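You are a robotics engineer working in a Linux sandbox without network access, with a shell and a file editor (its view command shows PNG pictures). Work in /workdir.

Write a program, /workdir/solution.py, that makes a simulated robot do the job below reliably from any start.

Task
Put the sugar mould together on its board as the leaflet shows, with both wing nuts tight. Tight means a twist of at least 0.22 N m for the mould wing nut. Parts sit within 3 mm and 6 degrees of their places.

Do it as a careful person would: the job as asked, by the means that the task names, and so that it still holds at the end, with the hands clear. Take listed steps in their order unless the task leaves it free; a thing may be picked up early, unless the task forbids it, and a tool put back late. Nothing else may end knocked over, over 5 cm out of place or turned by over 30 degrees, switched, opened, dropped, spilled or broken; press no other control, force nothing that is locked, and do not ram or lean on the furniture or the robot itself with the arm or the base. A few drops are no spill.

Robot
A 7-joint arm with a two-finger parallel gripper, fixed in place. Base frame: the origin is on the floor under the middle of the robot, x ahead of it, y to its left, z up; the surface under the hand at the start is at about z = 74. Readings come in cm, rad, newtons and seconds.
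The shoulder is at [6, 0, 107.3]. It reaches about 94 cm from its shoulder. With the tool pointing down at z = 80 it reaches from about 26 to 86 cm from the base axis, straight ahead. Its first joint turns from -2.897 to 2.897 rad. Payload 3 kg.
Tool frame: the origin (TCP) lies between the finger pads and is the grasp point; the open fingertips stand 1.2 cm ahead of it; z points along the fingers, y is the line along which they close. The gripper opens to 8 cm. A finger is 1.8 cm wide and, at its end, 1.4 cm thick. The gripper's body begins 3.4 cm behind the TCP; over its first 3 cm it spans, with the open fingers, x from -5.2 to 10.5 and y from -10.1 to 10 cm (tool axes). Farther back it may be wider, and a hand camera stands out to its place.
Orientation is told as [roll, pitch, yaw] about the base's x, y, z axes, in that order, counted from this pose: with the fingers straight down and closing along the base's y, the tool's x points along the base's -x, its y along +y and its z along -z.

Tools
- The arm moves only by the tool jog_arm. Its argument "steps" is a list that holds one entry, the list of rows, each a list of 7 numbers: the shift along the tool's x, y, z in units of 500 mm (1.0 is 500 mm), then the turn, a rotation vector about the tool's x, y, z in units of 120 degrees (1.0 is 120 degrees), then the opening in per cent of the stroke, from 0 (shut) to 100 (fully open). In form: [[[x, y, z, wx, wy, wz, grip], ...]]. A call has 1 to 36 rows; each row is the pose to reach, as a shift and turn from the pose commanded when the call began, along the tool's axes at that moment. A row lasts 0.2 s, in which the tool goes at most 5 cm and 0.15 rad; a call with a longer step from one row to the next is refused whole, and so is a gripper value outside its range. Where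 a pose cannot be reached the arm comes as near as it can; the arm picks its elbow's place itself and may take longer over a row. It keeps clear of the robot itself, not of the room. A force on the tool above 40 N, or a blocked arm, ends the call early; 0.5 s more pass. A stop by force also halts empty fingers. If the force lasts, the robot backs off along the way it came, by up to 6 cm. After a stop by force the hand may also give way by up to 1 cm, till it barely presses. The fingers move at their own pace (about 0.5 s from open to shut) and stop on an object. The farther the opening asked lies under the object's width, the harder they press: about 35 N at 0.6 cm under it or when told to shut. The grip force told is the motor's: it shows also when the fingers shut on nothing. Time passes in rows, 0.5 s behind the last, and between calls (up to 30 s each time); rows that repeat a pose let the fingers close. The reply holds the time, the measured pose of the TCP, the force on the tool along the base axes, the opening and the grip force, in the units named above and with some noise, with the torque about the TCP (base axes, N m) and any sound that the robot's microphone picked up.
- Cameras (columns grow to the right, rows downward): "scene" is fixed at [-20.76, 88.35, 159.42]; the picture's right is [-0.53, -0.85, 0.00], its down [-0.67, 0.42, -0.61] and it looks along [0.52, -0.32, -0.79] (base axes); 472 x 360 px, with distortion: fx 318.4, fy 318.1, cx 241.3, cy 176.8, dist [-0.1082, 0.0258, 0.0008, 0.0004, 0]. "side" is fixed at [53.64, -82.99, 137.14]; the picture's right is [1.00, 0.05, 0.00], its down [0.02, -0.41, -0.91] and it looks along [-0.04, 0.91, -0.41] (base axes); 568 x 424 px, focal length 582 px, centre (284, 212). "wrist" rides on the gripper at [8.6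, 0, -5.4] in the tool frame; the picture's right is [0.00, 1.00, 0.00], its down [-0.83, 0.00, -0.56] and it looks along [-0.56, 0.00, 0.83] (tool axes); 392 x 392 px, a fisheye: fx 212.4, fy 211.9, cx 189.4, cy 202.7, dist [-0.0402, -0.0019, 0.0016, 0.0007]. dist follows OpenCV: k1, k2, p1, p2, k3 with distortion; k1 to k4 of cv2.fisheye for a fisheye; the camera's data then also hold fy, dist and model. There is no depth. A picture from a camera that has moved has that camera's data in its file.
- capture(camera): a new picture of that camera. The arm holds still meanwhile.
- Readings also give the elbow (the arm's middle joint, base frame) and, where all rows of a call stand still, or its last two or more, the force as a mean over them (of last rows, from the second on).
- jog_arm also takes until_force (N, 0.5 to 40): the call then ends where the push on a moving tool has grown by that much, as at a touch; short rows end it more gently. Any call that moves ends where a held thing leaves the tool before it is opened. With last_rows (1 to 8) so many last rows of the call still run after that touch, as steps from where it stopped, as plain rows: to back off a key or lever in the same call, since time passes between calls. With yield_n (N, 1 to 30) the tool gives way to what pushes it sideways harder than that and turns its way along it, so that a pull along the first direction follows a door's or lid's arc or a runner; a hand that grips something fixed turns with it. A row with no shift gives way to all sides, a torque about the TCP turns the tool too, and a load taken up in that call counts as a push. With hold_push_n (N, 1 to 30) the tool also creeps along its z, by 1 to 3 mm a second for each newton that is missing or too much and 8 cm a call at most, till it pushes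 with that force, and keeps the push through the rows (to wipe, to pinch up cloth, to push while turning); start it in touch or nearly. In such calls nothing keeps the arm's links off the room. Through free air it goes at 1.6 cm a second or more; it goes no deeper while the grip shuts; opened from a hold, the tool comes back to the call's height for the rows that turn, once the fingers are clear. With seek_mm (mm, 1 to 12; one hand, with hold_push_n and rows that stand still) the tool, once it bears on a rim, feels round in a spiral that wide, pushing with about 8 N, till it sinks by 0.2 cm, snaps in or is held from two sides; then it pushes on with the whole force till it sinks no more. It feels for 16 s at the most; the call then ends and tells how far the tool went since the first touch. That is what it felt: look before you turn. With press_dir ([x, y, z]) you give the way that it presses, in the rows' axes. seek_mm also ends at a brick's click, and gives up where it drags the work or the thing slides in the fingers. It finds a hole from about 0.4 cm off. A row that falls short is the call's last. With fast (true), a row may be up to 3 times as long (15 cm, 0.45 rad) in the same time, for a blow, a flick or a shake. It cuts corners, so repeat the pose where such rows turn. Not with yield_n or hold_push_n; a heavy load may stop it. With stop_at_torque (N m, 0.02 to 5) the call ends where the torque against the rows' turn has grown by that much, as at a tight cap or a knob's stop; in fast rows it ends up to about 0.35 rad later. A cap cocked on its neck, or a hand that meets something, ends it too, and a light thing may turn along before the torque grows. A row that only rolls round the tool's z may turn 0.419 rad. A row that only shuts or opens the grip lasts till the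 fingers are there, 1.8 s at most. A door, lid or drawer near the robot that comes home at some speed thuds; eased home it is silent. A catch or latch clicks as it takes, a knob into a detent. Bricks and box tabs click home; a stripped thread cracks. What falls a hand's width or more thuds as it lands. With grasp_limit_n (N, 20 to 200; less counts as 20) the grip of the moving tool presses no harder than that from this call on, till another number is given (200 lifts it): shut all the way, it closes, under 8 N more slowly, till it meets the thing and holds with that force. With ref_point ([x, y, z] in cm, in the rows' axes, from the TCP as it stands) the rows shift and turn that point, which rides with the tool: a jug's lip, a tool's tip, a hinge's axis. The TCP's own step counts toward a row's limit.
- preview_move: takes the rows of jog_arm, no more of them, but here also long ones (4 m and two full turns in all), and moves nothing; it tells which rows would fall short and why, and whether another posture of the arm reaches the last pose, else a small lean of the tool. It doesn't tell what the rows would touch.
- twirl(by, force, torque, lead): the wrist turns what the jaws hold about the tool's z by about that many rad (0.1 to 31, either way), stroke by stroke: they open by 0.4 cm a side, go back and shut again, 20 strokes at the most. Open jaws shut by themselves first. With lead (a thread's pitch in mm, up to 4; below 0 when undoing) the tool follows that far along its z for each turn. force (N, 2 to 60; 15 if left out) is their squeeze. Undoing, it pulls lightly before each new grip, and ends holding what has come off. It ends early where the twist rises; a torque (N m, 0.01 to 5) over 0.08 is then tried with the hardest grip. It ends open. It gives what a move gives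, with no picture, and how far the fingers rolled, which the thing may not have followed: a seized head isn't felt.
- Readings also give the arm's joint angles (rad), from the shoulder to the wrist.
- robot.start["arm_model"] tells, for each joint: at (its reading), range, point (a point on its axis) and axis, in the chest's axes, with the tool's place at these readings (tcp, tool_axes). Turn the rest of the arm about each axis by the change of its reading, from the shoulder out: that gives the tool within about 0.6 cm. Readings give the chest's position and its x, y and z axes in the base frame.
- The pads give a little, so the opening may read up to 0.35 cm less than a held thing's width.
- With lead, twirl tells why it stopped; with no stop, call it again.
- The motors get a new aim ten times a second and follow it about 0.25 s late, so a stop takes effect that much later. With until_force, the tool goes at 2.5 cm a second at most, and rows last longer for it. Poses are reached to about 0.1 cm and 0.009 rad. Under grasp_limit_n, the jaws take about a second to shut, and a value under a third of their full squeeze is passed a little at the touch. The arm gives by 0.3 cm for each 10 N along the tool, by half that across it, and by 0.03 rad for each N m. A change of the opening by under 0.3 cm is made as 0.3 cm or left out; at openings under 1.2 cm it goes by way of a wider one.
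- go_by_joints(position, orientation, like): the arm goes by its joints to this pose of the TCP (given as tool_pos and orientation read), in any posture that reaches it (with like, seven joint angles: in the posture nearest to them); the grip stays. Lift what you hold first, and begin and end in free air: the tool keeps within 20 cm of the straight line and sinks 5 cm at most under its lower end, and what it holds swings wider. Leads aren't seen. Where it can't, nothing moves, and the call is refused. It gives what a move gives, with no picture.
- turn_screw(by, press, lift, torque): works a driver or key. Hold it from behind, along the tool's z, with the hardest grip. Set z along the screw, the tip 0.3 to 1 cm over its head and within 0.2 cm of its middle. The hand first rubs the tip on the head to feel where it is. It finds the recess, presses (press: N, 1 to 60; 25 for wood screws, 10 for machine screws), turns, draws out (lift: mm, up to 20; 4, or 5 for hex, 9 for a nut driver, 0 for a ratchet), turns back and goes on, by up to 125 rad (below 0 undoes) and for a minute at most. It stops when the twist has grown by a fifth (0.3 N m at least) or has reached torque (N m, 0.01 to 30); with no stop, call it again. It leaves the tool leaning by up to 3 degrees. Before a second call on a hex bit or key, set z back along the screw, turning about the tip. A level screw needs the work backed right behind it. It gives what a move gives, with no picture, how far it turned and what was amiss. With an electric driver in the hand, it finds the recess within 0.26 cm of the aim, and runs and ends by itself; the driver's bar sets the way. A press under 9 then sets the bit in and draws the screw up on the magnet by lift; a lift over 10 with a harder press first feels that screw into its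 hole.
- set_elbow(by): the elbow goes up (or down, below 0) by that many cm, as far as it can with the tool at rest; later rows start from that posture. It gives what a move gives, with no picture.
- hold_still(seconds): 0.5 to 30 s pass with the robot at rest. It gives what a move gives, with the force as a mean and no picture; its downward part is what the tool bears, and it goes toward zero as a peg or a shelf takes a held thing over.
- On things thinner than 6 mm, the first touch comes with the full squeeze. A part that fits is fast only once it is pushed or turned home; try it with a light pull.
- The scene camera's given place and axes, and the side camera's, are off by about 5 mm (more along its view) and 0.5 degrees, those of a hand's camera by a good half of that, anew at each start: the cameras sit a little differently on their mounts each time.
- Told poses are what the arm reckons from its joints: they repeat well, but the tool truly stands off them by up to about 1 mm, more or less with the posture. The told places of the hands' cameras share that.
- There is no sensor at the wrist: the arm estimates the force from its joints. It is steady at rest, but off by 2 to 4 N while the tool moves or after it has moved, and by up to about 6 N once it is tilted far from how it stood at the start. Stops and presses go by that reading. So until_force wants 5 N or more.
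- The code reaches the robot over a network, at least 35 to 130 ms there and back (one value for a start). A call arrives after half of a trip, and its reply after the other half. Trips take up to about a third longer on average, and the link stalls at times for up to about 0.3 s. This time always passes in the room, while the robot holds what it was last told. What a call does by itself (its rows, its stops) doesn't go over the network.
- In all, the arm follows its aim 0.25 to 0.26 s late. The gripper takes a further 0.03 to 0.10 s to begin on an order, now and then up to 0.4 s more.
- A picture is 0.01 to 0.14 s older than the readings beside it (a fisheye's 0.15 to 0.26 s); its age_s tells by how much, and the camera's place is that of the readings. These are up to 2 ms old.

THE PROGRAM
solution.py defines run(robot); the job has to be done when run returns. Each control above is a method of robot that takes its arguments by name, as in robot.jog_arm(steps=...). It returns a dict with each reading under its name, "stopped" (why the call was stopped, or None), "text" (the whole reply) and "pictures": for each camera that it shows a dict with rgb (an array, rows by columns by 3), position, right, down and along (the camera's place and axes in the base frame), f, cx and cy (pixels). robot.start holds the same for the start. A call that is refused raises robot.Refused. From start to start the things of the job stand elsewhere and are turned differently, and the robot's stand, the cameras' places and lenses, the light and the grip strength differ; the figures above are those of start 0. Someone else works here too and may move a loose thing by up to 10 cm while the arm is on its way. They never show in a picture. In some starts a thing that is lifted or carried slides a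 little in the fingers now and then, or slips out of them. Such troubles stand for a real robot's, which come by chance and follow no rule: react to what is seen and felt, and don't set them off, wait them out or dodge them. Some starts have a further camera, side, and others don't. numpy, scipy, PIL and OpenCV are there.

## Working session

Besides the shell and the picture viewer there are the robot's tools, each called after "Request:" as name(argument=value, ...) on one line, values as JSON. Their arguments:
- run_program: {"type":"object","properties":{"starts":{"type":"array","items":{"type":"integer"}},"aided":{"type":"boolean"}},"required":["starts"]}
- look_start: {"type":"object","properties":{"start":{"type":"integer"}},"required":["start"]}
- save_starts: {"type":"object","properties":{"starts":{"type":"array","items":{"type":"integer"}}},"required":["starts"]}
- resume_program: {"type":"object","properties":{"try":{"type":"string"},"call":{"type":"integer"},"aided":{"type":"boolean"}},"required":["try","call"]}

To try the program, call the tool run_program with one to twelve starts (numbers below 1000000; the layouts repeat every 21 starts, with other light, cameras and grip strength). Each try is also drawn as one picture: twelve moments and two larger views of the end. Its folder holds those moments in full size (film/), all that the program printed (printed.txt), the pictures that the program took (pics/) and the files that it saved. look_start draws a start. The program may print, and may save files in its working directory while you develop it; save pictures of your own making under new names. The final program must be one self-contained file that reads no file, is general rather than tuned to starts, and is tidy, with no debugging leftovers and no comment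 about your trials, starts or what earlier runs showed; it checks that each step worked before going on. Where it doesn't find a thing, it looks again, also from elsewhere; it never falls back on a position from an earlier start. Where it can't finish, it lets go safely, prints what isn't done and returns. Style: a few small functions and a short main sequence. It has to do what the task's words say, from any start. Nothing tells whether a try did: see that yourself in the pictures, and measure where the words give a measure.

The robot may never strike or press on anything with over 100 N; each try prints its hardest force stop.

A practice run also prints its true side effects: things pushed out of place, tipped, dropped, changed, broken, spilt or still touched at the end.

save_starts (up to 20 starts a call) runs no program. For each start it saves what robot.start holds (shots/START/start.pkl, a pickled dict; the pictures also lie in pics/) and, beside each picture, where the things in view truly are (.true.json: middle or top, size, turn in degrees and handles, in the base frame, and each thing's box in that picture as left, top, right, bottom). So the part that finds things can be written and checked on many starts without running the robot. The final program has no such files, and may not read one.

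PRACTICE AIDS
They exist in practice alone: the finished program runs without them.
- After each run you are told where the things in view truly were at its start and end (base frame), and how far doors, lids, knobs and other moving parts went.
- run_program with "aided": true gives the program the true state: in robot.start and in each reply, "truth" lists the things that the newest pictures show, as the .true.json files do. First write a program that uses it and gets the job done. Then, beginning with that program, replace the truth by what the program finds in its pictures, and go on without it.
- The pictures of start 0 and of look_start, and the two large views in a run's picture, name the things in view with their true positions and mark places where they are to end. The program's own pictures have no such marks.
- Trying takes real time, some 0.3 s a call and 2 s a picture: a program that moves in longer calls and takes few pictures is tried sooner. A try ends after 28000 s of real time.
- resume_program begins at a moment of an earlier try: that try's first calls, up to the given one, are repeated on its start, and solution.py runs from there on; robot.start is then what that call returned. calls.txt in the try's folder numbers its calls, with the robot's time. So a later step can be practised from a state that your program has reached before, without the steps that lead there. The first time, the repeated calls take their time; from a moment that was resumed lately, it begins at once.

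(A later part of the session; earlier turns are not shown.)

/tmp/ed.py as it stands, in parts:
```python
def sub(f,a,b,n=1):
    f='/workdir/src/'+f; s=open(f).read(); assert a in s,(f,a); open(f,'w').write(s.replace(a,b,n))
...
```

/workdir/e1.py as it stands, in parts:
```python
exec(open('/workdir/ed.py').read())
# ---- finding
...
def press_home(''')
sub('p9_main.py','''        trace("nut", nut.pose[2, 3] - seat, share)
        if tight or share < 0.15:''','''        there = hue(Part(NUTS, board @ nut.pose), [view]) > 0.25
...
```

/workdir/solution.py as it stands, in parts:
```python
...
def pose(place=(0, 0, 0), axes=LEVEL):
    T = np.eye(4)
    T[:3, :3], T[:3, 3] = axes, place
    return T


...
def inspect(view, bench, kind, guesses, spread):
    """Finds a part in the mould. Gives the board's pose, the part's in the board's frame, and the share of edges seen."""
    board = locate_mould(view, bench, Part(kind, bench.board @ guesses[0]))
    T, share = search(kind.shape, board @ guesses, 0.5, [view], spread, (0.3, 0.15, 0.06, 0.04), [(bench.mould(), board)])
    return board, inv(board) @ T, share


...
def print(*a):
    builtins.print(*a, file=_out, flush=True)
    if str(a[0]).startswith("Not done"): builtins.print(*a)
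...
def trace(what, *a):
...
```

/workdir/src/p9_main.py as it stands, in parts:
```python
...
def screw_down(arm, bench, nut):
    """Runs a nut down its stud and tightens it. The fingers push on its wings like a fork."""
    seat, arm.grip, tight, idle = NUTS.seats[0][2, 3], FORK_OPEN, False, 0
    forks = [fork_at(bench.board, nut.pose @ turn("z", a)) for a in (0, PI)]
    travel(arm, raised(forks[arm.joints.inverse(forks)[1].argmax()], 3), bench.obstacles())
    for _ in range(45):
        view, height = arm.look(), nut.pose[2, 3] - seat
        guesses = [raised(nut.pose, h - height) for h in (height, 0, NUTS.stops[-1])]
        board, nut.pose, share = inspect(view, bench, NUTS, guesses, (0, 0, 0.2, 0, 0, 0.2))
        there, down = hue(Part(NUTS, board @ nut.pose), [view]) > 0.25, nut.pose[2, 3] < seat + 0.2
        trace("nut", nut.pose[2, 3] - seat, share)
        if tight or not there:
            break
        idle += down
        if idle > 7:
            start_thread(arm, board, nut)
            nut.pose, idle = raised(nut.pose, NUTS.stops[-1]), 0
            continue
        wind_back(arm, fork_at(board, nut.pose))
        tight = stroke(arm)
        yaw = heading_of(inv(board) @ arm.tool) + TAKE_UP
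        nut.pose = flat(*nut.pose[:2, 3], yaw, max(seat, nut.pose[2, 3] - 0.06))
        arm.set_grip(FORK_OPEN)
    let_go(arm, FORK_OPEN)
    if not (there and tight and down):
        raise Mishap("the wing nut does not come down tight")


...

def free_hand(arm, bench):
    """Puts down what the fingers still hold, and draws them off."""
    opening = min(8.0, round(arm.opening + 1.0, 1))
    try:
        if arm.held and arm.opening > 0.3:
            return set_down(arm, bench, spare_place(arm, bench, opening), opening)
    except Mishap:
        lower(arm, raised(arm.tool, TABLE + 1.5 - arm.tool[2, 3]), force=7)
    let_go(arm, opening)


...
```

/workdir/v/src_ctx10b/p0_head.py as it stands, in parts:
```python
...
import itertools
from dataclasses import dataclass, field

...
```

```bash
cd /workdir; python - <<'E'
exec(open('/workdir/ed.py').read())
sub('p9_main.py','board, nut.pose, share = inspect(','board, nut.pose, _ = inspect(')
sub('p9_main.py','trace("nut", nut.pose[2, 3] - seat, share)','trace("nut", nut.pose[2, 3] - seat, _)')
sub('p9_main.py','''            free_hand(arm, bench)
            if not tries_left:
                raise
''','''            free_hand(arm, bench)
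            if not tries_left:
                raise
            print("Trying again, because %s." % mishap)
''')
E
cat > mkf.sh <<'E'
#!/bin/sh
cat src/p[0-9]*.py | grep -v '^ *trace(' > solution.py
E
sh mkf.sh; grep -n 'trace\|pickle\|open(\|truth' solution.py; python -m pyflakes solution.py 2>&1 | head; python -c "
import ast,builtins,symtable
src=open('solution.py').read(); t=ast.parse(src)
ns={}; exec(compile(src,'s','exec'),ns)
names={n.id for n in ast.walk(t) if isinstance(n,ast.Name) and isinstance(n.ctx,ast.Load)}|{n.attr for n in ast.walk(t) if isinstance(n,ast.Attribute)}
print('unused globals',[k for k in ns if k not in names and not k.startswith('__')])
print('unused methods',[n.name for n in ast.walk(t) if isinstance(n,ast.FunctionDef) and n.name not in names and not n.name.startswith('__')])
def walk(s):
    for c in s.get_children():
        for y in c.get_symbols():
            if y.is_global() and y.get_name() not in ns and not hasattr(builtins,y.get_name()): print('undefined',c.get_name(),y.get_name())
        walk(c)
walk(symtable.symtable(src,'s','exec'))
for f in ast.walk(t):
    if isinstance(f,ast.FunctionDef):
        st={n.id for n in ast.walk(f) if isinstance(n,ast.Name) and isinstance(n.ctx,ast.Store)}|{a.arg for a in f.args.args}; ld={n.id for n in ast.walk(f) if isinstance(n,ast.Name) and isinstance(n.ctx,ast.Load)}
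        if st-ld-{'_','self'}: print('unused',f.name,st-ld-{'_','self'})
print(len(src.split(chr(10))),max(map(len,src.split(chr(10)))))
"; sed -n 1,94p src/p1_shapes.py; cat src/p2_fit.py src/p3_find.py
```

```text
python3.13: No module named pyflakes
unused globals ['field', 'run']
unused methods ['run']
1551 130


# ---------------------------------------------------------------- shapes

def box(xs, ys, zs):
    return np.array(list(itertools.product(xs, ys, zs)), float)


def lathe(*rings, x=0.0, y=0.0):
    """A round piece about the z axis; each ring is (radius, height)."""
    a = np.arange(24) * PI / 12
    return np.vstack([np.c_[x + r * np.cos(a), y + r * np.sin(a), np.full(24, z)] for r, z in rings])


def lands(half, notches):
    """What is left of the span -half..half between the notches (middle, width)."""
    cuts = sorted([-half, half] + [m + s * w / 2 for m, w in notches for s in (-1, 1)])
    return list(zip(cuts[::2], cuts[1::2]))


def both(half):
    return -half, half


def mirrored(values):
    return sorted({sign * value for value in values for sign in (-1, 1)})


class Shape:
    """A union of convex pieces, with points sampled along its edges and the rims of its holes."""

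    def __init__(self, pieces, holes=(), step=0.25):
        hulls = [ConvexHull(p) for p in pieces]
        self.faces = [np.unique(h.equations.round(6) + 0.0, axis=0) for h in hulls]
        self.corners = np.vstack(pieces)
        self.low, self.high = self.corners.min(0), self.corners.max(0)
        self.middle = (self.low + self.high) / 2
        rows = np.vstack([self.edges(h, step) for h in hulls] + [self.rim(*h) for h in holes])
        p, a, b = rows[:, :3], rows[:, 6:9], rows[:, 9:]
        buried = self.holds(p + 0.02 * a - 0.01 * b) | self.holds(p + 0.02 * b - 0.01 * a) | self.holds(p + 0.02 * (a + b))
        self.points, self.tangents, self.face_a, self.face_b = np.hsplit(rows[~buried], 4)

    def joined(self, other, T):
        """This shape together with another that lies at T."""
        both_, R = copy.copy(self), T[:3, :3].T
        both_.faces = self.faces + [f @ inv(T) for f in other.faces]
        both_.points = np.vstack([self.points, apply(T, other.points)])
        for name in ("tangents", "face_a", "face_b"):
            setattr(both_, name, np.vstack([getattr(self, name), getattr(other, name) @ R]))
        return both_

    def cloud(self):
        """Points on the edges and faces, for keeping clear of the shape."""
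        grid = box(*[np.linspace(a, b, int((b - a) / 1.2) + 2) for a, b in zip(self.low, self.high)])
        return np.vstack([self.points[::2], self.corners, grid[self.distance(grid) < 0.01]])

    def core(self):
        """Points well inside the shape."""
        grid = box(*[np.linspace(a, b, 9) for a, b in zip(self.low, self.high)])
        return grid[self.distance(grid) < -0.1]

    def resting(self, T):
        """The pose, turned like T, in which the shape rests on a level top with its middle over the origin."""
        T = pose(axes=T[:3, :3])
        return shift(*-apply(T, self.middle)[:2], -apply(T, self.corners)[:, 2].min()) @ T

    @staticmethod
    def edges(hull, step):
        rows = []
        for i, neighbours in enumerate(hull.neighbors):
            for k, j in enumerate(neighbours):
                a, b = hull.equations[i, :3], hull.equations[j, :3]
                if j > i and a @ b < 0.9999:
                    p, q = hull.points[np.delete(hull.simplices[i], k)]
                    n = max(1, round(norm(q - p) / step))
                    rows += [np.r_[p + (q - p) * (m + 0.5) / n, unit(q - p), a, b] for m in range(n)]
        return np.array(rows)

    @staticmethod
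    def rim(x, y, z, radius):
        out = np.array([(np.cos(a), np.sin(a), 0) for a in np.arange(16) * PI / 8])
        up = np.tile([0.0, 0.0, 1.0], (16, 1))
        return np.c_[[x, y, z + 0.015] + radius * out, np.cross(up, out), up, -out]

    def holds(self, points):
        return np.any([(points @ f[:, :3].T + f[:, 3]).max(1) < 0 for f in self.faces], axis=0)

    def hides(self, eye, points):
        """Which of the points lie behind this shape, as seen from the eye."""
        hidden = np.zeros(len(points), bool)
        for f in self.faces:
            start, slope = f[:, :3] @ eye + f[:, 3], (points - eye) @ f[:, :3].T + 1e-12


# ---------------------------------------------------------------- pictures and fitting

# log(red / green), log(green / blue) and log(brightness), each counted from the table's
TINTS = {"table": (0, 0, 0), "brown": (0.41, -0.04, -0.15), "rust": (0.72, 0.09, 0.15), "red": (1.03, -0.11, 0.35),
         "beech": (0.44, 0.2, 0.65), "yellow": (0.42, 0.56, 0.5), "deck": (0.34, 0.02, 0.45), "pale": (0.22, -0.06, 0.8)}
GROUND = ("table", "deck", "pale")
WRIST_CAMERA = shift(8.62, 0, -5.41) @ turn("xz", (-0.597, PI / 2))       # as it is told, in the tool frame


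class View:
    """One picture with its camera. The wrist camera's needs the jaws' opening; mount corrects its told pose."""

    def __init__(self, picture, opening=None, mount=np.eye(4)):
        self.rgb = picture["rgb"].astype(np.float32)
        self.told = pose(picture["position"], np.c_[picture["right"], picture["down"], picture["along"]])
        self.focal = np.array([picture["f"], picture.get("fy", picture["f"])])
        self.centre = np.array([picture["cx"], picture["cy"]])
        self.dist = np.r_[picture.get("dist", []), np.zeros(5)]
        self.fisheye = picture.get("model") == "fisheye"
        self.tool, self.mount = self.told @ inv(WRIST_CAMERA), mount
        self.hand = None if opening is None else Shape(hand_pieces(opening)[:7], step=50)

    @property
    def camera(self):
        return self.told @ self.mount

    def pixels(self, seen):
        """Pixel positions of points given in the camera's axes."""
        k, r = self.dist, np.hypot(seen[..., 0], seen[..., 1]) + 1e-9
        if self.fisheye:
            a = np.arctan2(r, seen[..., 2])
            bent = a * (1 + np.polyval([k[3], k[2], k[1], k[0], 0], a * a))
        else:
            a = np.minimum(r / np.maximum(seen[..., 2], 1e-3), 1.5)
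            bent = a * (1 + np.polyval([k[4], k[1], k[0], 0], a * a))
        return self.centre + self.focal * seen[..., :2] * (bent / r)[..., None]

    def project(self, points):
        return self.pixels(apply(inv(self.camera), points))

    @staticmethod
    def sample(px, image, how=cv2.INTER_LINEAR):
        return cv2.remap(image, px.astype(np.float32), None, how)

    def colours(self):
        """For each of the known colours, a picture of how likely each pixel is to have it."""
        red, green, blue = np.log(cv2.GaussianBlur(self.rgb, (0, 0), 0.7) + 6).transpose(2, 0, 1)
        tint = np.dstack([red - green, green - blue, (red + green + blue) / 3])
        lit = tint[(tint[..., 2] > 3) & (tint[..., 1] > 0)]
        tint -= np.median(lit[lit[:, 0] < np.percentile(lit[:, 0], 5) + 0.08], axis=0)
        odds = {name: 1 / (1 + (((tint - t) / (0.07, 0.06, 0.5)) ** 2).sum(2)) ** 4 for name, t in TINTS.items()}
        total = sum(odds.values())
        return {name: (o / total).astype(np.float32) for name, o in odds.items()}

    def shows(self, points):
        """Which points (base frame) lie inside the picture and not behind the gripper."""
        px = self.project(points)
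        inside = ((px > 4) & (px < np.array(self.rgb.shape[1::-1]) - 5)).all(1)
        if self.fisheye:
            inside &= norm(px - self.centre, axis=1) < 0.93 * self.focal[0]
        if self.hand:
            to_tool = inv(self.tool)
            inside &= ~self.hand.hides(apply(to_tool, self.camera[:3, 3]), apply(to_tool, points))
        return inside


def in_sight(view, points, others):
    """Which of the points the view shows, in front of the others: (shape, pose)."""
    clear = view.shows(points)
    for other, U in others:
        clear &= ~other.hides(apply(inv(U), view.camera[:3, 3]), apply(inv(U), points))
    return clear


def hue(part, views, others=()):
    """How much of the part's colour the views show where it is thought to be."""
    core = apply(part.pose, part.kind.shape.core)
    odds = [v.sample(v.project(core[None]), v.colours[part.kind.colour])[0][in_sight(v, core, others)] for v in views]
    return sum(map(np.sum, odds)) / max(sum(map(len, odds)), 1)


def outline(view, shape, T, others=(), outer=False):
    """Indices of the shape's edge points that the view shows, if the shape lies at T. outer: its silhouette only."""
    eye = apply(inv(T), view.camera[:3, 3])
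    sight = unit(eye - shape.points)
    a, b = (sight * shape.face_a).sum(1), (sight * shape.face_b).sum(1)
    crease = ((shape.face_a * shape.face_b).sum(1) < 0.6) & (a > 0)
    index = np.flatnonzero((a * b < 0) | (crease & (not outer)))
    lifted = shape.points[index] + 0.02 * (shape.face_a[index] + shape.face_b[index])
    return index[in_sight(view, apply(T, lifted), others) & ~shape.hides(eye, lifted - 50 * outer * sight[index])]


def find_edges(view, shape, T, index, reach, ground=()):
    """Looks across each edge, within reach (cm), for the sharpest change of colour or for where the ground begins.

    Gives the edge points, the picture's normals there, the pixels found and the contrast.
    """
    points = shape.points[index]
    px = view.project(apply(T, points))
    along = unit(view.project(apply(T, points + 0.02 * shape.tangents[index])) - px)
    across = along[:, ::-1] * [1, -1]
    outward = view.project(apply(T, points + 0.02 * (shape.face_a + shape.face_b)[index])) - px
    across[(across * outward).sum(1) < 0] *= -1
    span = np.clip(reach * view.focal[0] / norm(apply(T, points) - view.camera[:3, 3], axis=1), 1.6, 20)
    steps = np.arange(-np.ceil(span.max()) - 2, np.ceil(span.max()) + 2.1, 0.5)
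    ray = px[:, None] + steps[:, None] * across[:, None]
    image = sum(view.colours[colour] for colour in ground) if ground else view.rgb
    profile = sum(view.sample(ray + s * along[:, None], image, cv2.INTER_CUBIC) for s in (-0.8, 0, 0.8)) / 3
    slope = ndimage.gaussian_filter1d(profile, 1.2, axis=1, order=1) * 2
    if ground:
        slope = slope * (slope > 0.1)
    else:
        slope = np.sqrt((slope ** 2).sum(2) + 3 * ((slope - slope.mean(2, keepdims=True)) ** 2).sum(2))
        slope /= profile.mean((1, 2))[:, None] + 15
    peak = (slope >= np.roll(slope, 1, 1)) & (slope > np.roll(slope, -1, 1)) & (abs(steps) <= span[:, None])
    merit = np.sqrt(slope) * peak * np.exp(-0.7 * (steps / span[:, None]) ** 2)
    best, rows = merit.argmax(1).clip(1, len(steps) - 2), np.arange(len(px))
    left, top, right = (slope[rows, best + d] for d in (-1, 0, 1))
    offset = steps[best] + 0.25 * ((left - right) / (left - 2 * top + right - 1e-9)).clip(-1, 1)
    contrast = top * (merit.max(1) > 0)
    pairs = cKDTree(px).query_pairs(6, output_type="ndarray")
    i, j = np.r_[pairs, pairs[:, ::-1]].T
    apart = abs(((px[j] - px[i]) * across[i]).sum(1))
    contrast[i[(apart > 0.5) & (apart < 2.2) & (abs((along[i] * along[j]).sum(1)) > 0.97)]] *= 0.2
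    return points, across, px + offset[:, None] * across, contrast


def fit(shape, T, views, spread, reaches=(0.3, 0.15, 0.06), others=(), ground=(), axes=None, mount_spread=(0,) * 6):
    """Moves the shape from pose T till its edges lie on those in the views. Gives the pose and the share that do.

    spread is how far each of the six freedoms may be off, in the shape's own axes or in the given ones. With
    ground, the longer reaches look for the silhouette against these colours. With mount_spread the views' camera
    mount is fitted too.
    """
    spread, state, mounts = np.r_[spread, mount_spread], np.zeros(12), [view.mount for view in views]
    free, pivot = np.flatnonzero(spread), T if axes is None else pose(apply(T, shape.middle), axes)
    rest = inv(pivot) @ T

    def misses(state):
        placed, moved = pivot @ nudge(state[:6]) @ rest, nudge(state[6:])
        return np.concatenate([((view.pixels(apply(inv(view.told @ mount @ moved) @ placed, p)) - px) * n).sum(1)
                               for view, mount, (p, n, px, _) in found])

    for reach in reaches:
        placed, found, against = pivot @ nudge(state[:6]) @ rest, [], ground if reach > 0.35 else ()
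        for view, mount in zip(views, mounts):
            index = outline(view, shape, placed, others, bool(against))
            if len(index) > 5:
                found.append((view, mount, find_edges(view, shape, placed, index, reach, against)))
        if not found:
            return T, 0.0
        contrast = np.concatenate([edges[3] for _, _, edges in found])
        trust = np.clip(contrast / 0.25, 0, 1) ** 2
        for _ in range(4):
            miss = misses(state)
            J = np.array([misses(state + 1e-4 * np.eye(12)[k]) - miss for k in free]).T / 1e-4
            scale = max(0.3, 4 * reach, 1.2 * np.median(abs(miss[trust >= min(0.1, trust.max())])))
            weight = trust / (1 + (miss / (1.5 * scale)) ** 2) ** 2 / (3 * scale) ** 2
            H = J.T @ (J * weight[:, None]) + np.diag(spread[free] ** -2.0)
            state[free] -= np.linalg.solve(H, J.T @ (weight * miss) + state[free] / spread[free] ** 2)
        for view, mount in zip(views, mounts):
            view.mount = mount @ nudge(state[6:])
    return pivot @ nudge(state[:6]) @ rest, np.mean((abs(misses(state)) < 0.7) & (contrast > 0.05))


def search(shape, guesses, enough, *options):
    """Fits from one guess after the other till a share is enough. A later fit has to be clearly better to count."""
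    T, share = fit(shape, guesses[0], *options)
    for guess in guesses[1:]:
        if share < enough:
            T, share = max((T, share), fit(shape, guess, *options), key=lambda f: f[1] + 0.05 * (f[0] is T))
    return T, share


# ---------------------------------------------------------------- finding things

class Chart:
    """A map of a patch of the table, seen from above; xs and ys are its limits in the given frame."""

    def __init__(self, views, frame, xs, ys, cell=0.2):
        self.views, self.frame, self.cell = views, frame, cell
        self.x, self.y = np.meshgrid(*[low + cell * np.arange(5 * round((high - low) / cell / 5)) for low, high in (xs, ys)])
        self.free = np.ones(self.x.shape, bool)         # the cells where things are to be looked for

    def cells(self, height):
        return apply(self.frame, np.dstack([self.x, self.y, np.full_like(self.x, height)]))

    def paint(self, colours, height):
        """How well the views agree that each cell has one of these colours at this height. Steep views count most."""
        coarse, agree, weights = self.cells(height)[2::5, 2::5], 0, 1e-4
        for view in self.views:
            seen = ndimage.minimum_filter(view.shows(coarse.reshape(-1, 3)).reshape(coarse.shape[:2]), 3)
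            steep = unit(view.camera[:3, 3] - coarse)[..., 2].clip(0)
            px, weight = (cv2.resize(a.astype(np.float32), None, fx=5, fy=5) for a in (view.project(coarse), seen * steep ** 6))
            agree = agree + weight * np.log1p(6 * view.sample(px, sum(view.colours[c] for c in colours)))
            weights = weights + weight
        return np.expm1(agree / weights) / 6

    def match(self, painted, shape, rest, count, rim=1.3):
        """The places where the resting shape's outline best fits the paint, as (score, pose)."""
        reach = int((norm(shape.corners, axis=1).max() + rim) / self.cell) + 1
        spots = np.dstack(np.meshgrid(*[np.arange(-reach, reach + 1) * self.cell] * 2, 0.0))
        inside = shape.hides(apply(inv(rest), (0, 0, 1e4)), apply(inv(rest), spots.reshape(-1, 3)))
        inside = inside.reshape(spots.shape[:2])
        away = ndimage.distance_transform_edt(~inside) * self.cell
        around = (away > 0.25) & (away < rim)
        stencil = (inside / inside.sum() - around / around.sum()).astype(np.float32)
        best, yaws = np.full_like(painted, -1), np.zeros_like(painted)
        for yaw in np.arange(0, 2 * PI, 2.5 / reach):
            turning = cv2.getRotationMatrix2D((reach, reach), -np.degrees(yaw), 1)
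            score = cv2.filter2D(painted, -1, cv2.warpAffine(stencil, turning, stencil.shape))
            yaws[score > best], best = yaw, np.maximum(best, score)
        peaks = np.argwhere(best == ndimage.maximum_filter(best, int(3 / self.cell)))
        peaks = sorted(map(tuple, peaks), key=lambda p: -best[p])[:count]
        return [(best[p], self.frame @ flat(self.x[p], self.y[p], yaws[p], 0) @ rest) for p in peaks]


def near(views, T, radius=30):
    return [v for v in views if norm(v.camera[:2, 3] - T[:2, 3]) < radius] or views


def pin_down(kind, T, views, others, askew):
    """Fits a part that was coarsely sighted at T, also turned end for end. Gives (pose, share)."""
    slack, axes = ((0.7, 0.7, 0.7, 0.15 if kind.round else 0.03, 0.15, 0.15), None) if askew else (kind.slack, LEVEL)
    turned = [] if kind.turns == 2 and T[2, 2] > 0.9 else [spun(T, PI, kind.shape.middle)]
    fits = [fit(kind.shape, U, near(views, T), slack, (1.0, 0.5, 0.2, 0.08), others, GROUND, axes) for U in [T] + turned]
    return max(fits, key=lambda f: f[1])


def find_leaflet(chart):
    """The leaflet, by its lower edge behind the board."""
    paper = chart.paint(["pale", "deck"], 0.2) * (chart.y > 12) * (abs(chart.x) < 45)
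    T = chart.match(paper, LEAFLET_FOOT, shift(), 1, rim=2.5)[0][1]
    if T[:3, 1] @ chart.frame[:3, 1] < 0:
        T = T @ turn("z", PI)
    T = T @ shift(0, -1.0, 0.2) @ turn("x", PI / 3)
    return fit(LEAFLET, T, chart.views, (1, 0.5, 0.5, 0.05, 0.03, 0.03), (1.5, 0.8, 0.4, 0.15), ground=["table"])[0]


def sight_parts(chart, free, kind, rest, level, count):
    """The places where parts of this kind may lie, turned like rest, on a top at this level: (score, pose)."""
    rest = kind.shape.resting(rest)
    top = min(apply(rest, kind.shape.corners)[:, 2].max(), 0.9 if kind.round else 9)
    painted = chart.paint([kind.colour], level + top) * free
    return [(score, raised(T, level)) for score, T in chart.match(painted, kind.shape, rest, count) if score > 0.25]
```

```bash
cd /workdir; sed -i 's/from dataclasses import dataclass, field/from dataclasses import dataclass/' src/p0_head.py; sh mkf.sh; python -c "exec(open('solution.py').read())"; rm -rf v/src_ctx11a; cp -r src v/src_ctx11a; cp solution.py v/final_a.py
```

```text
(no output)
```

Request:
run_program(starts=[146,136,137,138,139,140,141,142,143,144])

```text
start 146: the program ran to its end; ended at 1423 s after 842 calls; force stops 0; side effects: none; picture: runs/071_start146/film.png
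truly, at the start (base frame, cm): side rail middle [5.8, 59.7, 75.6], turned 44.0 degrees; end block middle [49.1, 37.2, 75.4], turned -48.0 degrees; long comb middle [-0.9, 81.2, 75.4], turned 39.0 degrees; red clamp bar middle [6.1, 41.6, 75.0], turned 39.0 degrees; side rail middle [5.2, 65.5, 75.6], turned 46.0 degrees; end block middle [49.8, 29.6, 75.4], turned -40.0 degrees; long comb middle [-0.3, 66.8, 75.8], turned 46.0 degrees; red clamp bar middle [25.1, 27.3, 75.0], turned 42.0 degrees; cross slat middle [64.7, 49.0, 75.4], turned 22.0 degrees; cross slat middle [42.2, 16.1, 75.8], turned -45.0 degrees; cross slat middle [38.0, 4.9, 75.4], turned 43.0 degrees; cross slat middle [67.2, 10.6, 75.4], turned -179.0 degrees; cross slat middle [50.7, 7.6, 75.8], turned -45.0 degrees; yellow locking peg middle [40.8, 56.6, 74.7], turned -28.0 degrees; yellow locking peg middle [52.6, 19.3, 74.7], turned 171.0 degrees; yellow locking peg middle [68.4, 31.6, 74.7], turned 84.0 degrees
truly, at the end (base frame, cm): side rail middle [22.4, 39.3, 77.6], turned -45.0 degrees; end block middle [37.4, 35.4, 77.8], turned 135.0 degrees; long comb middle [29.6, 46.5, 77.8], turned -45.0 degrees; red clamp bar middle [18.5, 54.4, 79.4], turned 135.0 degrees; side rail middle [33.6, 50.5, 77.6], turned 135.0 degrees; end block middle [18.5, 54.3, 77.8], turned -45.0 degrees; long comb middle [26.2, 43.1, 77.8], turned -45.0 degrees; red clamp bar middle [37.5, 35.4, 79.4], turned 135.0 degrees; cross slat middle [25.0, 47.8, 77.8], turned 135.0 degrees; cross slat middle [30.9, 41.9, 77.8], turned 135.0 degrees; cross slat middle [33.8, 38.9, 77.8], turned 135.0 degrees; cross slat middle [22.0, 50.8, 77.8], turned -45.0 degrees; cross slat middle [27.9, 44.9, 77.8],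 turned 135.0 degrees; yellow locking peg middle [17.9, 43.7, 77.9], turned 91.0 degrees; yellow locking peg middle [26.8, 34.8, 77.9], turned -38.0 degrees; yellow locking peg middle [29.1, 55.0, 77.9], turned -75.0 degrees
The mould is put together and both wing nuts are tight.

start 136: the program ran to its end; ended at 2652 s after 1677 calls; force stops 0; side effects: none; picture: runs/071_start136/film.png
truly, at the start (base frame, cm): side rail middle [65.2, 31.7, 75.6], turned -1.0 degrees; end block middle [81.9, -14.4, 75.4], turned -100.0 degrees; long comb middle [64.0, 47.2, 75.8], turned -1.0 degrees; red clamp bar middle [50.9, 17.9, 75.0], turned 1.0 degrees; side rail middle [61.6, 36.1, 75.6], turned 1.0 degrees; end block middle [82.4, -41.9, 75.4], turned -142.0 degrees; long comb middle [61.5, 54.7, 75.4], turned 175.0 degrees; red clamp bar middle [50.0, -4.5, 75.0], turned 0.0 degrees; cross slat middle [56.2, -19.5, 75.8], turned -90.0 degrees; cross slat middle [56.2, -23.5, 75.8], turned -90.0 degrees; cross slat middle [63.2, -45.9, 75.4], turned 63.0 degrees; cross slat middle [56.2, -31.5, 75.8], turned -90.0 degrees; cross slat middle [91.6, -22.8, 75.4], turned -96.0 degrees; yellow locking peg middle [45.6, -17.7, 74.7], turned -133.0 degrees; yellow locking peg middle [54.5, -12.5, 74.7], turned 27.0 degrees; yellow locking peg middle [45.7, -32.8, 74.7], turned 175.0 degrees
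truly, at the end (base frame, cm): side rail middle [58.5, 7.0, 77.6], turned -90.0 degrees; end block middle [66.4, 20.4, 77.8], turned -90.0 degrees; long comb middle [64.0, 7.0, 77.8], turned -90.0 degrees; red clamp bar middle [50.9, 17.9, 75.0], turned 1.0 degrees; side rail middle [74.4, 7.0, 77.6], turned 90.0 degrees; end block middle [66.5, -6.5, 77.8], turned 90.0 degrees; long comb middle [78.7, 54.2, 74.4], turned -172.0 degrees; red clamp bar middle [50.0, -4.5, 75.0], turned 0.0 degrees; cross slat middle [66.4, 2.8, 77.8], turned -90.0 degrees; cross slat middle [66.4, 7.0, 77.8], turned -90.0 degrees; cross slat middle [66.4, 15.4, 77.8], turned 90.0 degrees; cross slat middle [66.4, 11.2, 77.8], turned -90.0 degrees; cross slat middle [66.4, -1.4, 77.8], turned 90.0 degrees; yellow locking peg middle [58.5, 0.7, 77.9], turned -72.0 degrees; yellow locking peg middle [74.4, 0.7, 77.9], turned 31.0 degrees; yellow locking peg middle [58.5, 13.3, 77.9], turned 119.0 degrees
Trying again, because the arm was stopped on its way.
Trying again, because the side rail does not sit in its place.
Trying again, because the locking peg does not sit in its place.
Trying again, because the fingers missed the locking peg.
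Trying again, because the end block did not come up.
Trying again, because the arm was stopped on its way.
Trying again, because no way was found to take the long comb.
Trying again, because no way was found to take the long comb.
Trying again, because no way was found to take the long comb.
Trying again, because no way was found to take the long comb.
Trying again, because no way was found to take the long comb.
Trying again, because no way was found to take the long comb.
Trying again, because no way was found to take the long comb.
Not done, because no way was found to take the long comb. Still to be fitted: 1 x long comb, 2 x clamp bar, 2 x wing nut.

start 137: the program ran to its end; ended at 1646 s after 958 calls; force stops 0; side effects: none; picture: runs/071_start137/film.png
truly, at the start (base frame, cm): side rail middle [10.3, 56.3, 75.6], turned -131.0 degrees; end block middle [53.8, 46.8, 75.4], turned -53.0 degrees; long comb middle [-3.9, 67.4, 75.8], turned 63.0 degrees; red clamp bar middle [11.3, 35.6, 75.0], turned 49.0 degrees; side rail middle [6.9, 60.8, 75.6], turned 42.0 degrees; end block middle [55.0, 28.4, 75.4], turned -26.0 degrees; long comb middle [-0.3, 65.5, 75.8], turned 63.0 degrees; red clamp bar middle [29.5, 21.6, 75.0], turned 49.0 degrees; cross slat middle [33.5, 9.1, 75.4], turned 48.0 degrees; cross slat middle [58.0, 3.2, 75.4], turned 137.0 degrees; cross slat middle [48.6, 9.7, 75.8], turned -45.0 degrees; cross slat middle [64.5, 38.6, 75.4], turned 85.0 degrees; cross slat middle [61.2, -5.0, 75.4], turned 116.0 degrees; yellow locking peg middle [79.5, 30.2, 74.7], turned -88.0 degrees; yellow locking peg middle [74.7, 7.7, 74.7], turned -48.0 degrees; yellow locking peg middle [80.4, 14.4, 74.7], turned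 86.0 degrees
truly, at the end (base frame, cm): side rail middle [25.9, 35.8, 77.6], turned -45.0 degrees; end block middle [41.0, 31.9, 77.8], turned 135.0 degrees; long comb middle [33.2, 43.0, 77.8], turned -45.0 degrees; red clamp bar middle [22.0, 50.7, 79.4], turned -45.0 degrees; side rail middle [37.1, 47.0, 77.6], turned 135.0 degrees; end block middle [22.0, 50.8, 77.8], turned -45.0 degrees; long comb middle [29.8, 39.6, 77.8], turned 135.0 degrees; red clamp bar middle [41.0, 32.0, 79.4], turned 135.0 degrees; cross slat middle [34.5, 38.4, 77.8], turned 135.0 degrees; cross slat middle [37.5, 35.4, 77.8], turned 135.0 degrees; cross slat middle [25.5, 47.3, 77.8], turned -45.0 degrees; cross slat middle [28.5, 44.3, 77.8], turned 135.0 degrees; cross slat middle [31.5, 41.3, 77.8], turned -45.0 degrees; yellow locking peg middle [32.6, 51.4, 77.9], turned -120.0 degrees; yellow locking peg middle [41.6, 42.5, 77.9], turned 68.0 degrees; yellow locking peg middle [21.4, 40.2, 77.9], turned 121.0 degrees
Trying again, because the fingers met something beside the locking peg.
The mould is put together and both wing nuts are tight.

start 138: the program ran to its end; ended at 1824 s after 1097 calls; force stops 0; side effects: none; picture: runs/071_start138/film.png
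truly, at the start (base frame, cm): side rail middle [22.1, 63.6, 75.6], turned 43.0 degrees; end block middle [42.7, 61.4, 75.4], turned 63.0 degrees; long comb middle [-3.7, 73.7, 75.4], turned -136.0 degrees; red clamp bar middle [17.2, 42.4, 75.0], turned 45.0 degrees; side rail middle [13.7, 63.3, 75.6], turned 43.0 degrees; end block middle [75.8, 11.5, 75.4], turned -64.0 degrees; long comb middle [13.3, 74.5, 75.8], turned 35.0 degrees; red clamp bar middle [31.3, 26.0, 75.0], turned 49.0 degrees; cross slat middle [46.5, 18.9, 75.8], turned -45.0 degrees; cross slat middle [57.0, 34.1, 75.4], turned -57.0 degrees; cross slat middle [52.1, 13.2, 75.8], turned -45.0 degrees; cross slat middle [54.9, 10.4, 75.8], turned -45.0 degrees; cross slat middle [64.2, -3.6, 75.4], turned -70.0 degrees; yellow locking peg middle [44.2, 10.1, 74.7], turned -35.0 degrees; yellow locking peg middle [46.0, 25.9, 74.7], turned 62.0 degrees; yellow locking peg middle [79.8, 42.6, 74.7], turned 81.0 degrees
truly, at the end (base frame, cm): side rail middle [29.4, 39.2, 77.6], turned -45.0 degrees; end block middle [44.6, 35.4, 77.8], turned 135.0 degrees; long comb middle [33.5, 43.1, 77.8], turned 135.0 degrees; red clamp bar middle [25.7, 54.3, 79.4], turned 135.0 degrees; side rail middle [40.7, 50.4, 77.6], turned 135.0 degrees; end block middle [25.6, 54.3, 77.8], turned -45.0 degrees; long comb middle [36.9, 46.5, 77.8], turned -45.0 degrees; red clamp bar middle [44.5, 35.4, 79.4], turned 135.0 degrees; cross slat middle [38.1, 41.9, 77.8], turned -45.0 degrees; cross slat middle [41.1, 38.9, 77.8], turned -45.0 degrees; cross slat middle [35.1, 44.8, 77.8], turned -45.0 degrees; cross slat middle [32.2, 47.8, 77.8], turned -45.0 degrees; cross slat middle [29.2, 50.8,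 77.8], turned 135.0 degrees; yellow locking peg middle [36.2, 54.9, 77.9], turned -120.0 degrees; yellow locking peg middle [33.9, 34.8, 77.9], turned -86.0 degrees; yellow locking peg middle [45.1, 46.0, 77.9], turned -114.0 degrees
Trying again, because the long comb would not go in.
Trying again, because the wing nut does not come down tight.
The mould is put together and both wing nuts are tight.

start 139: the program ran to its end; ended at 2102 s after 1280 calls; force stops 0; side effects: none; picture: runs/071_start139/film.png
truly, at the start (base frame, cm): side rail middle [23.7, 64.6, 75.6], turned -142.0 degrees; end block middle [78.3, 33.8, 75.4], turned 125.0 degrees; long comb middle [4.0, 70.4, 75.8], turned 45.0 degrees; red clamp bar middle [24.2, 32.9, 75.0], turned 59.0 degrees; side rail middle [13.9, 64.8, 75.6], turned 42.0 degrees; end block middle [77.8, 15.2, 75.4], turned 0.0 degrees; long comb middle [-4.8, 74.2, 75.4], turned 24.0 degrees; red clamp bar middle [42.8, 22.4, 75.0], turned -45.0 degrees; cross slat middle [46.5, 18.9, 75.8], turned -45.0 degrees; cross slat middle [49.3, 16.1, 75.8], turned -45.0 degrees; cross slat middle [52.1, 13.2, 75.8], turned -45.0 degrees; cross slat middle [54.9, 10.4, 75.8], turned -45.0 degrees; cross slat middle [67.4, -1.4, 75.4], turned 55.0 degrees; yellow locking peg middle [43.7, 7.0, 74.7], turned 47.0 degrees; yellow locking peg middle [49.2, 57.5, 74.7], turned 176.0 degrees; yellow locking peg middle [60.7, 35.6, 74.7], turned 13.0 degrees
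truly, at the end (base frame, cm): side rail middle [29.4, 39.3, 77.6], turned -45.0 degrees; end block middle [44.5, 35.5, 77.8], turned 135.0 degrees; long comb middle [36.6, 46.7, 77.8], turned -45.0 degrees; red clamp bar middle [44.4, 35.6, 79.4], turned -45.0 degrees; side rail middle [40.6, 50.6, 77.6], turned 135.0 degrees; end block middle [25.4, 54.4, 77.8], turned -45.0 degrees; long comb middle [33.3, 43.2, 77.8], turned -45.0 degrees; red clamp bar middle [25.5, 54.5, 79.4], turned 135.0 degrees; cross slat middle [37.9, 42.0, 77.8], turned -45.0 degrees; cross slat middle [32.0, 47.9, 77.8], turned -45.0 degrees; cross slat middle [35.0, 45.0, 77.8], turned -45.0 degrees; cross slat middle [29.0, 50.9, 77.8], turned 135.0 degrees; cross slat middle [40.9, 39.1, 77.8], turned -45.0 degrees; yellow locking peg middle [25.0, 43.8, 77.9], turned -76.0 degrees; yellow locking peg middle [33.9, 34.9, 77.9], turned -150.0 degrees; yellow locking peg middle [36.1, 55.0, 77.9], turned -120.0 degrees
Trying again, because the cross slat did not come up.
Trying again, because the cross slat would not go in.
Trying again, because the cross slat is no longer where it was.
Trying again, because the long comb would not go in.
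The mould is put together and both wing nuts are tight.

start 140: the program ran to its end; ended at 1430 s after 851 calls; force stops 0; side effects: none; picture: runs/071_start140/film.png
truly, at the start (base frame, cm): side rail middle [10.3, 63.7, 75.6], turned 42.0 degrees; end block middle [55.3, 42.1, 75.4], turned -41.0 degrees; long comb middle [2.4, 79.9, 75.8], turned 38.0 degrees; red clamp bar middle [12.3, 44.0, 75.0], turned 32.0 degrees; side rail middle [7.0, 68.7, 75.6], turned 46.0 degrees; end block middle [64.8, 3.5, 75.4], turned -75.0 degrees; long comb middle [4.9, 76.7, 75.8], turned 38.0 degrees; red clamp bar middle [29.3, 29.3, 75.0], turned 38.0 degrees; cross slat middle [43.2, 23.9, 75.8], turned -42.0 degrees; cross slat middle [46.1, 21.3, 75.8], turned -42.0 degrees; cross slat middle [32.0, 18.7, 75.4], turned -131.0 degrees; cross slat middle [52.1, 15.9, 75.8], turned -42.0 degrees; cross slat middle [59.5, 10.2, 75.4], turned -44.0 degrees; yellow locking peg middle [69.3, 38.4, 74.7], turned 166.0 degrees; yellow locking peg middle [74.1, 24.6, 74.7], turned 53.0 degrees; yellow locking peg middle [79.5, 25.9, 74.7], turned -137.0 degrees
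truly, at the end (base frame, cm): side rail middle [37.1, 54.0, 77.6], turned 135.0 degrees; end block middle [41.0, 38.8, 77.8], turned 135.0 degrees; long comb middle [33.1, 50.0, 77.8], turned -45.0 degrees; red clamp bar middle [40.9, 38.9, 79.4], turned -45.0 degrees; side rail middle [25.9, 42.7, 77.6], turned -45.0 degrees; end block middle [21.9, 57.8, 77.8], turned -45.0 degrees; long comb middle [29.8, 46.5, 77.8], turned -45.0 degrees; red clamp bar middle [22.0, 57.8, 79.4], turned 135.0 degrees; cross slat middle [34.4, 45.3, 77.8], turned -45.0 degrees; cross slat middle [28.5, 51.2, 77.8], turned 135.0 degrees; cross slat middle [37.4, 42.3, 77.8], turned -45.0 degrees; cross slat middle [31.4, 48.3, 77.8], turned -45.0 degrees; cross slat middle [25.5, 54.2, 77.8], turned 135.0 degrees; yellow locking peg middle [30.4, 38.3, 77.9], turned -92.0 degrees; yellow locking peg middle [41.5, 49.5, 77.9], turned 104.0 degrees; yellow locking peg middle [32.6, 58.4, 77.9], turned -84.0 degrees
The mould is put together and both wing nuts are tight.

start 141: the program ran to its end; ended at 1540 s after 921 calls; force stops 0; side effects: none; picture: runs/071_start141/film.png
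truly, at the start (base frame, cm): side rail middle [14.9, 60.2, 75.6], turned 46.0 degrees; end block middle [57.4, 37.7, 75.4], turned -47.0 degrees; long comb middle [4.6, 71.8, 75.8], turned 45.0 degrees; red clamp bar middle [15.6, 40.7, 75.0], turned 39.0 degrees; side rail middle [12.9, 66.2, 75.6], turned 49.0 degrees; end block middle [60.2, 29.5, 75.4], turned -55.0 degrees; long comb middle [0.1, 79.2, 75.4], turned -151.0 degrees; red clamp bar middle [33.7, 25.1, 75.0], turned 50.0 degrees; cross slat middle [46.5, 18.9, 75.8], turned -45.0 degrees; cross slat middle [49.3, 16.1, 75.8], turned -45.0 degrees; cross slat middle [42.6, 8.9, 75.4], turned -133.0 degrees; cross slat middle [65.9, 8.7, 75.4], turned -136.0 degrees; cross slat middle [79.5, 11.1, 75.4], turned 40.0 degrees; yellow locking peg middle [70.0, 43.6, 74.7], turned -110.0 degrees; yellow locking peg middle [75.0, 24.6, 74.7], turned 31.0 degrees; yellow locking peg middle [78.9, 31.6, 74.7], turned 61.0 degrees
truly, at the end (base frame, cm): side rail middle [29.5, 39.3, 77.6], turned -45.0 degrees; end block middle [44.6, 35.5, 77.8], turned 135.0 degrees; long comb middle [33.4, 43.3, 77.8], turned 135.0 degrees; red clamp bar middle [25.5, 54.5, 79.4], turned -45.0 degrees; side rail middle [40.6, 50.6, 77.6], turned 135.0 degrees; end block middle [25.6, 54.4, 77.8], turned -45.0 degrees; long comb middle [36.7, 46.8, 77.8], turned 135.0 degrees; red clamp bar middle [44.5, 35.5, 79.4], turned -45.0 degrees; cross slat middle [35.0, 45.0, 77.8], turned -45.0 degrees; cross slat middle [32.1, 48.0, 77.8], turned -45.0 degrees; cross slat middle [41.0, 39.1, 77.8], turned 135.0 degrees; cross slat middle [38.1, 42.0, 77.8], turned -45.0 degrees; cross slat middle [29.1, 50.9, 77.8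], turned -45.0 degrees; yellow locking peg middle [25.0, 43.8, 77.9], turned 120.0 degrees; yellow locking peg middle [45.0, 46.1, 77.9], turned -75.0 degrees; yellow locking peg middle [33.9, 34.9, 77.9], turned 179.0 degrees
The mould is put together and both wing nuts are tight.

start 142: the program ran to its end; ended at 1529 s after 928 calls; force stops 0; side effects: none; picture: runs/071_start142/film.png
truly, at the start (base frame, cm): side rail middle [40.0, 65.1, 75.6], turned -46.0 degrees; end block middle [61.0, 46.4, 75.4], turned 55.0 degrees; long comb middle [-5.3, 77.4, 75.4], turned 11.0 degrees; red clamp bar middle [14.6, 45.6, 75.0], turned 46.0 degrees; side rail middle [12.7, 64.5, 75.6], turned 46.0 degrees; end block middle [63.4, 1.5, 75.4], turned 132.0 degrees; long comb middle [10.7, 70.6, 75.8], turned 50.0 degrees; red clamp bar middle [31.7, 25.7, 75.0], turned 58.0 degrees; cross slat middle [46.5, 18.9, 75.8], turned -45.0 degrees; cross slat middle [50.0, 28.9, 75.4], turned 121.0 degrees; cross slat middle [52.1, 13.2, 75.8], turned -45.0 degrees; cross slat middle [54.9, 10.4, 75.8], turned -45.0 degrees; cross slat middle [57.8, 7.6, 75.8], turned -45.0 degrees; yellow locking peg middle [61.3, 28.8, 74.7], turned -72.0 degrees; yellow locking peg middle [56.4, 24.3, 74.7], turned -139.0 degrees; yellow locking peg middle [75.4, 29.5, 74.7], turned 26.0 degrees
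truly, at the end (base frame, cm): side rail middle [29.5, 39.3, 77.6], turned -45.0 degrees; end block middle [44.7, 35.4, 77.8], turned 135.0 degrees; long comb middle [33.5, 43.1, 77.8], turned -45.0 degrees; red clamp bar middle [25.7, 54.3, 79.4], turned -45.0 degrees; side rail middle [40.7, 50.5, 77.6], turned 135.0 degrees; end block middle [25.6, 54.4, 77.8], turned -45.0 degrees; long comb middle [36.9, 46.6, 77.8], turned -45.0 degrees; red clamp bar middle [44.6, 35.4, 79.4], turned 135.0 degrees; cross slat middle [38.2, 41.9, 77.8], turned -45.0 degrees; cross slat middle [41.2, 39.0, 77.8], turned -45.0 degrees; cross slat middle [35.2, 44.9, 77.8], turned -45.0 degrees; cross slat middle [32.2, 47.9, 77.8], turned -45.0 degrees; cross slat middle [29.2, 50.8, 77.8], turned 135.0 degrees; yellow locking peg middle [25.1, 43.8, 77.9], turned -106.0 degrees; yellow locking peg middle [33.9, 34.8, 77.9], turned 15.0 degrees; yellow locking peg middle [45.2, 46.0, 77.9], turned 75.0 degrees
Trying again, because the arm was stopped on its way.
solution.py:1094: UserWarning: Gimbal lock detected. Setting third angle to zero since it is not possible to uniquely determine all angles.
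  if arm.reply["stopped"] or not (arm.swing(postures, end) and arm.move(goal, goal)):
The mould is put together and both wing nuts are tight.

start 143: the program ran to its end; ended at 1886 s after 1158 calls; force stops 0; side effects: none; picture: runs/071_start143/film.png
truly, at the start (base frame, cm): side rail middle [54.0, 37.1, 75.6], turned 0.0 degrees; end block middle [58.1, -9.7, 75.4], turned -90.0 degrees; long comb middle [60.0, 63.9, 75.4], turned 160.0 degrees; red clamp bar middle [33.9, 19.9, 75.0], turned 0.0 degrees; side rail middle [52.3, 41.3, 75.6], turned 0.0 degrees; end block middle [69.0, 1.6, 75.4], turned -24.0 degrees; long comb middle [46.3, 47.7, 75.8], turned -6.0 degrees; red clamp bar middle [36.9, -1.6, 75.0], turned 176.0 degrees; cross slat middle [41.2, -14.5, 75.8], turned -90.0 degrees; cross slat middle [67.1, -38.2, 75.4], turned -37.0 degrees; cross slat middle [30.2, 6.1, 75.4], turned -2.0 degrees; cross slat middle [41.2, -26.5, 75.8], turned -90.0 degrees; cross slat middle [45.9, -36.8, 75.4], turned -99.0 degrees; yellow locking peg middle [70.1, -19.9, 74.7], turned 161.0 degrees; yellow locking peg middle [58.7, -35.6, 74.7], turned 126.0 degrees; yellow locking peg middle [43.3, -44.8, 74.7], turned -123.0 degrees
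truly, at the end (base frame, cm): side rail middle [43.5, 12.0, 77.6], turned -90.0 degrees; end block middle [51.4, 25.4, 77.8], turned -90.0 degrees; long comb middle [53.7, 11.9, 77.8], turned 90.0 degrees; red clamp bar middle [51.2, -1.3, 79.4], turned -90.0 degrees; side rail middle [59.3, 12.0, 77.6], turned 89.0 degrees; end block middle [51.2, -1.4, 77.8], turned 90.0 degrees; long comb middle [49.0, 12.0, 77.8], turned 90.0 degrees; red clamp bar middle [51.6, 25.3, 79.4], turned -90.0 degrees; cross slat middle [51.3, 7.7, 77.8], turned 90.0 degrees; cross slat middle [51.4, 16.2, 77.8], turned 90.0 degrees; cross slat middle [51.3, 3.5, 77.8], turned -90.0 degrees; cross slat middle [51.3, 11.9, 77.8], turned 90.0 degrees; cross slat middle [51.4, 20.4, 77.8], turned 90.0 degrees; yellow locking peg middle [59.3, 18.2, 77.9], turned -106.0 degrees; yellow locking peg middle [43.5, 5.7, 77.9], turned -32.0 degrees; yellow locking peg middle [59.3, 5.7, 77.9], turned -160.0 degrees
Trying again, because the locking peg would not go in.
Trying again, because the locking peg would not go in.
The mould is put together and both wing nuts are tight.

start 144: the program ran to its end; ended at 1901 s after 1120 calls; force stops 0; side effects: none; picture: runs/071_start144/film.png
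truly, at the start (base frame, cm): side rail middle [20.2, 63.0, 75.6], turned 35.0 degrees; end block middle [58.5, 36.8, 75.4], turned -45.0 degrees; long comb middle [0.5, 82.0, 75.4], turned 50.0 degrees; red clamp bar middle [14.7, 40.6, 75.0], turned 43.0 degrees; side rail middle [14.1, 68.6, 75.6], turned 46.0 degrees; end block middle [59.3, 30.9, 75.4], turned -40.0 degrees; long comb middle [7.1, 68.4, 75.8], turned 45.0 degrees; red clamp bar middle [31.5, 26.0, 75.0], turned 50.0 degrees; cross slat middle [46.5, 18.9, 75.8], turned -45.0 degrees; cross slat middle [67.9, 5.5, 75.4], turned -32.0 degrees; cross slat middle [52.1, 13.2, 75.8], turned -45.0 degrees; cross slat middle [81.2, 47.5, 75.4], turned -155.0 degrees; cross slat middle [60.0, -3.8, 75.4], turned 65.0 degrees; yellow locking peg middle [72.8, 40.2, 74.7], turned 101.0 degrees; yellow locking peg middle [64.6, 28.6, 74.7], turned 128.0 degrees; yellow locking peg middle [58.5, 22.7, 74.7], turned 121.0 degrees
truly, at the end (base frame, cm): side rail middle [29.5, 39.3, 77.6], turned -45.0 degrees; end block middle [44.6, 35.5, 77.8], turned 135.0 degrees; long comb middle [36.8, 46.6, 77.8], turned -45.0 degrees; red clamp bar middle [25.7, 54.4, 79.4], turned 135.0 degrees; side rail middle [40.7, 50.5, 77.6], turned 135.0 degrees; end block middle [25.6, 54.4, 77.8], turned -45.0 degrees; long comb middle [33.4, 43.2, 77.8], turned 135.0 degrees; red clamp bar middle [44.6, 35.4, 79.4], turned 135.0 degrees; cross slat middle [38.1, 42.0, 77.8], turned -45.0 degrees; cross slat middle [29.2, 50.8, 77.8], turned 135.0 degrees; cross slat middle [35.2, 44.9, 77.8], turned -45.0 degrees; cross slat middle [41.1, 39.0, 77.8], turned -45.0 degrees; cross slat middle [32.2, 47.9, 77.8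], turned -45.0 degrees; yellow locking peg middle [25.0, 43.7, 77.9], turned 90.0 degrees; yellow locking peg middle [45.1, 46.0, 77.9], turned -78.0 degrees; yellow locking peg middle [33.9, 34.8, 77.9], turned -45.0 degrees
Trying again, because the side rail is no longer where it was.
Trying again, because the long comb would not go in.
Trying again, because the clamp bar did not come up.
solution.py:1094: UserWarning: Gimbal lock detected. Setting third angle to zero since it is not possible to uniquely determine all angles.
  if arm.reply["stopped"] or not (arm.swing(postures, end) and arm.move(goal, goal)):
The mould is put together and both wing nuts are tight.
```

```bash
cd /workdir; ls runs/071_start146 runs/071_start146/film; ls runs/071_start146/pics | tail -3; tail -3 runs/071_start146/calls.txt; cat runs/071_start146/pics/$(ls runs/071_start146/pics | grep json | tail -1) | cut -c1-400
```

```text
runs/071_start146:
calls.txt
film
film.png
pics
printed.txt
solution.py

runs/071_start146/film:
00_0s.png
01_47s.png
02_81s.png
03_156s.png
04_216s.png
05_336s.png
06_468s.png
07_679s.png
08_797s.png
09_988s.png
10_1156s.png
11_1423s.png
893_wrist.png
901_wrist.json
901_wrist.png
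840 1418.7 s jog_arm
841 1421.1 s jog_arm
842 1423.4 s jog_arm
{"position": [28.77, 36.96, 87.53], "right": [0.1757, 0.9844, -0.0015], "down": [0.813, -0.1442, 0.5642], "along": [0.5552, -0.1003, -0.8256], "f": 212.4, "cx": 189.4, "cy": 202.7, "fy": 211.9, "dist": [-0.0402, -0.0019, 0.0016, 0.0007], "model": "fisheye", "age_s": 0.222}
```

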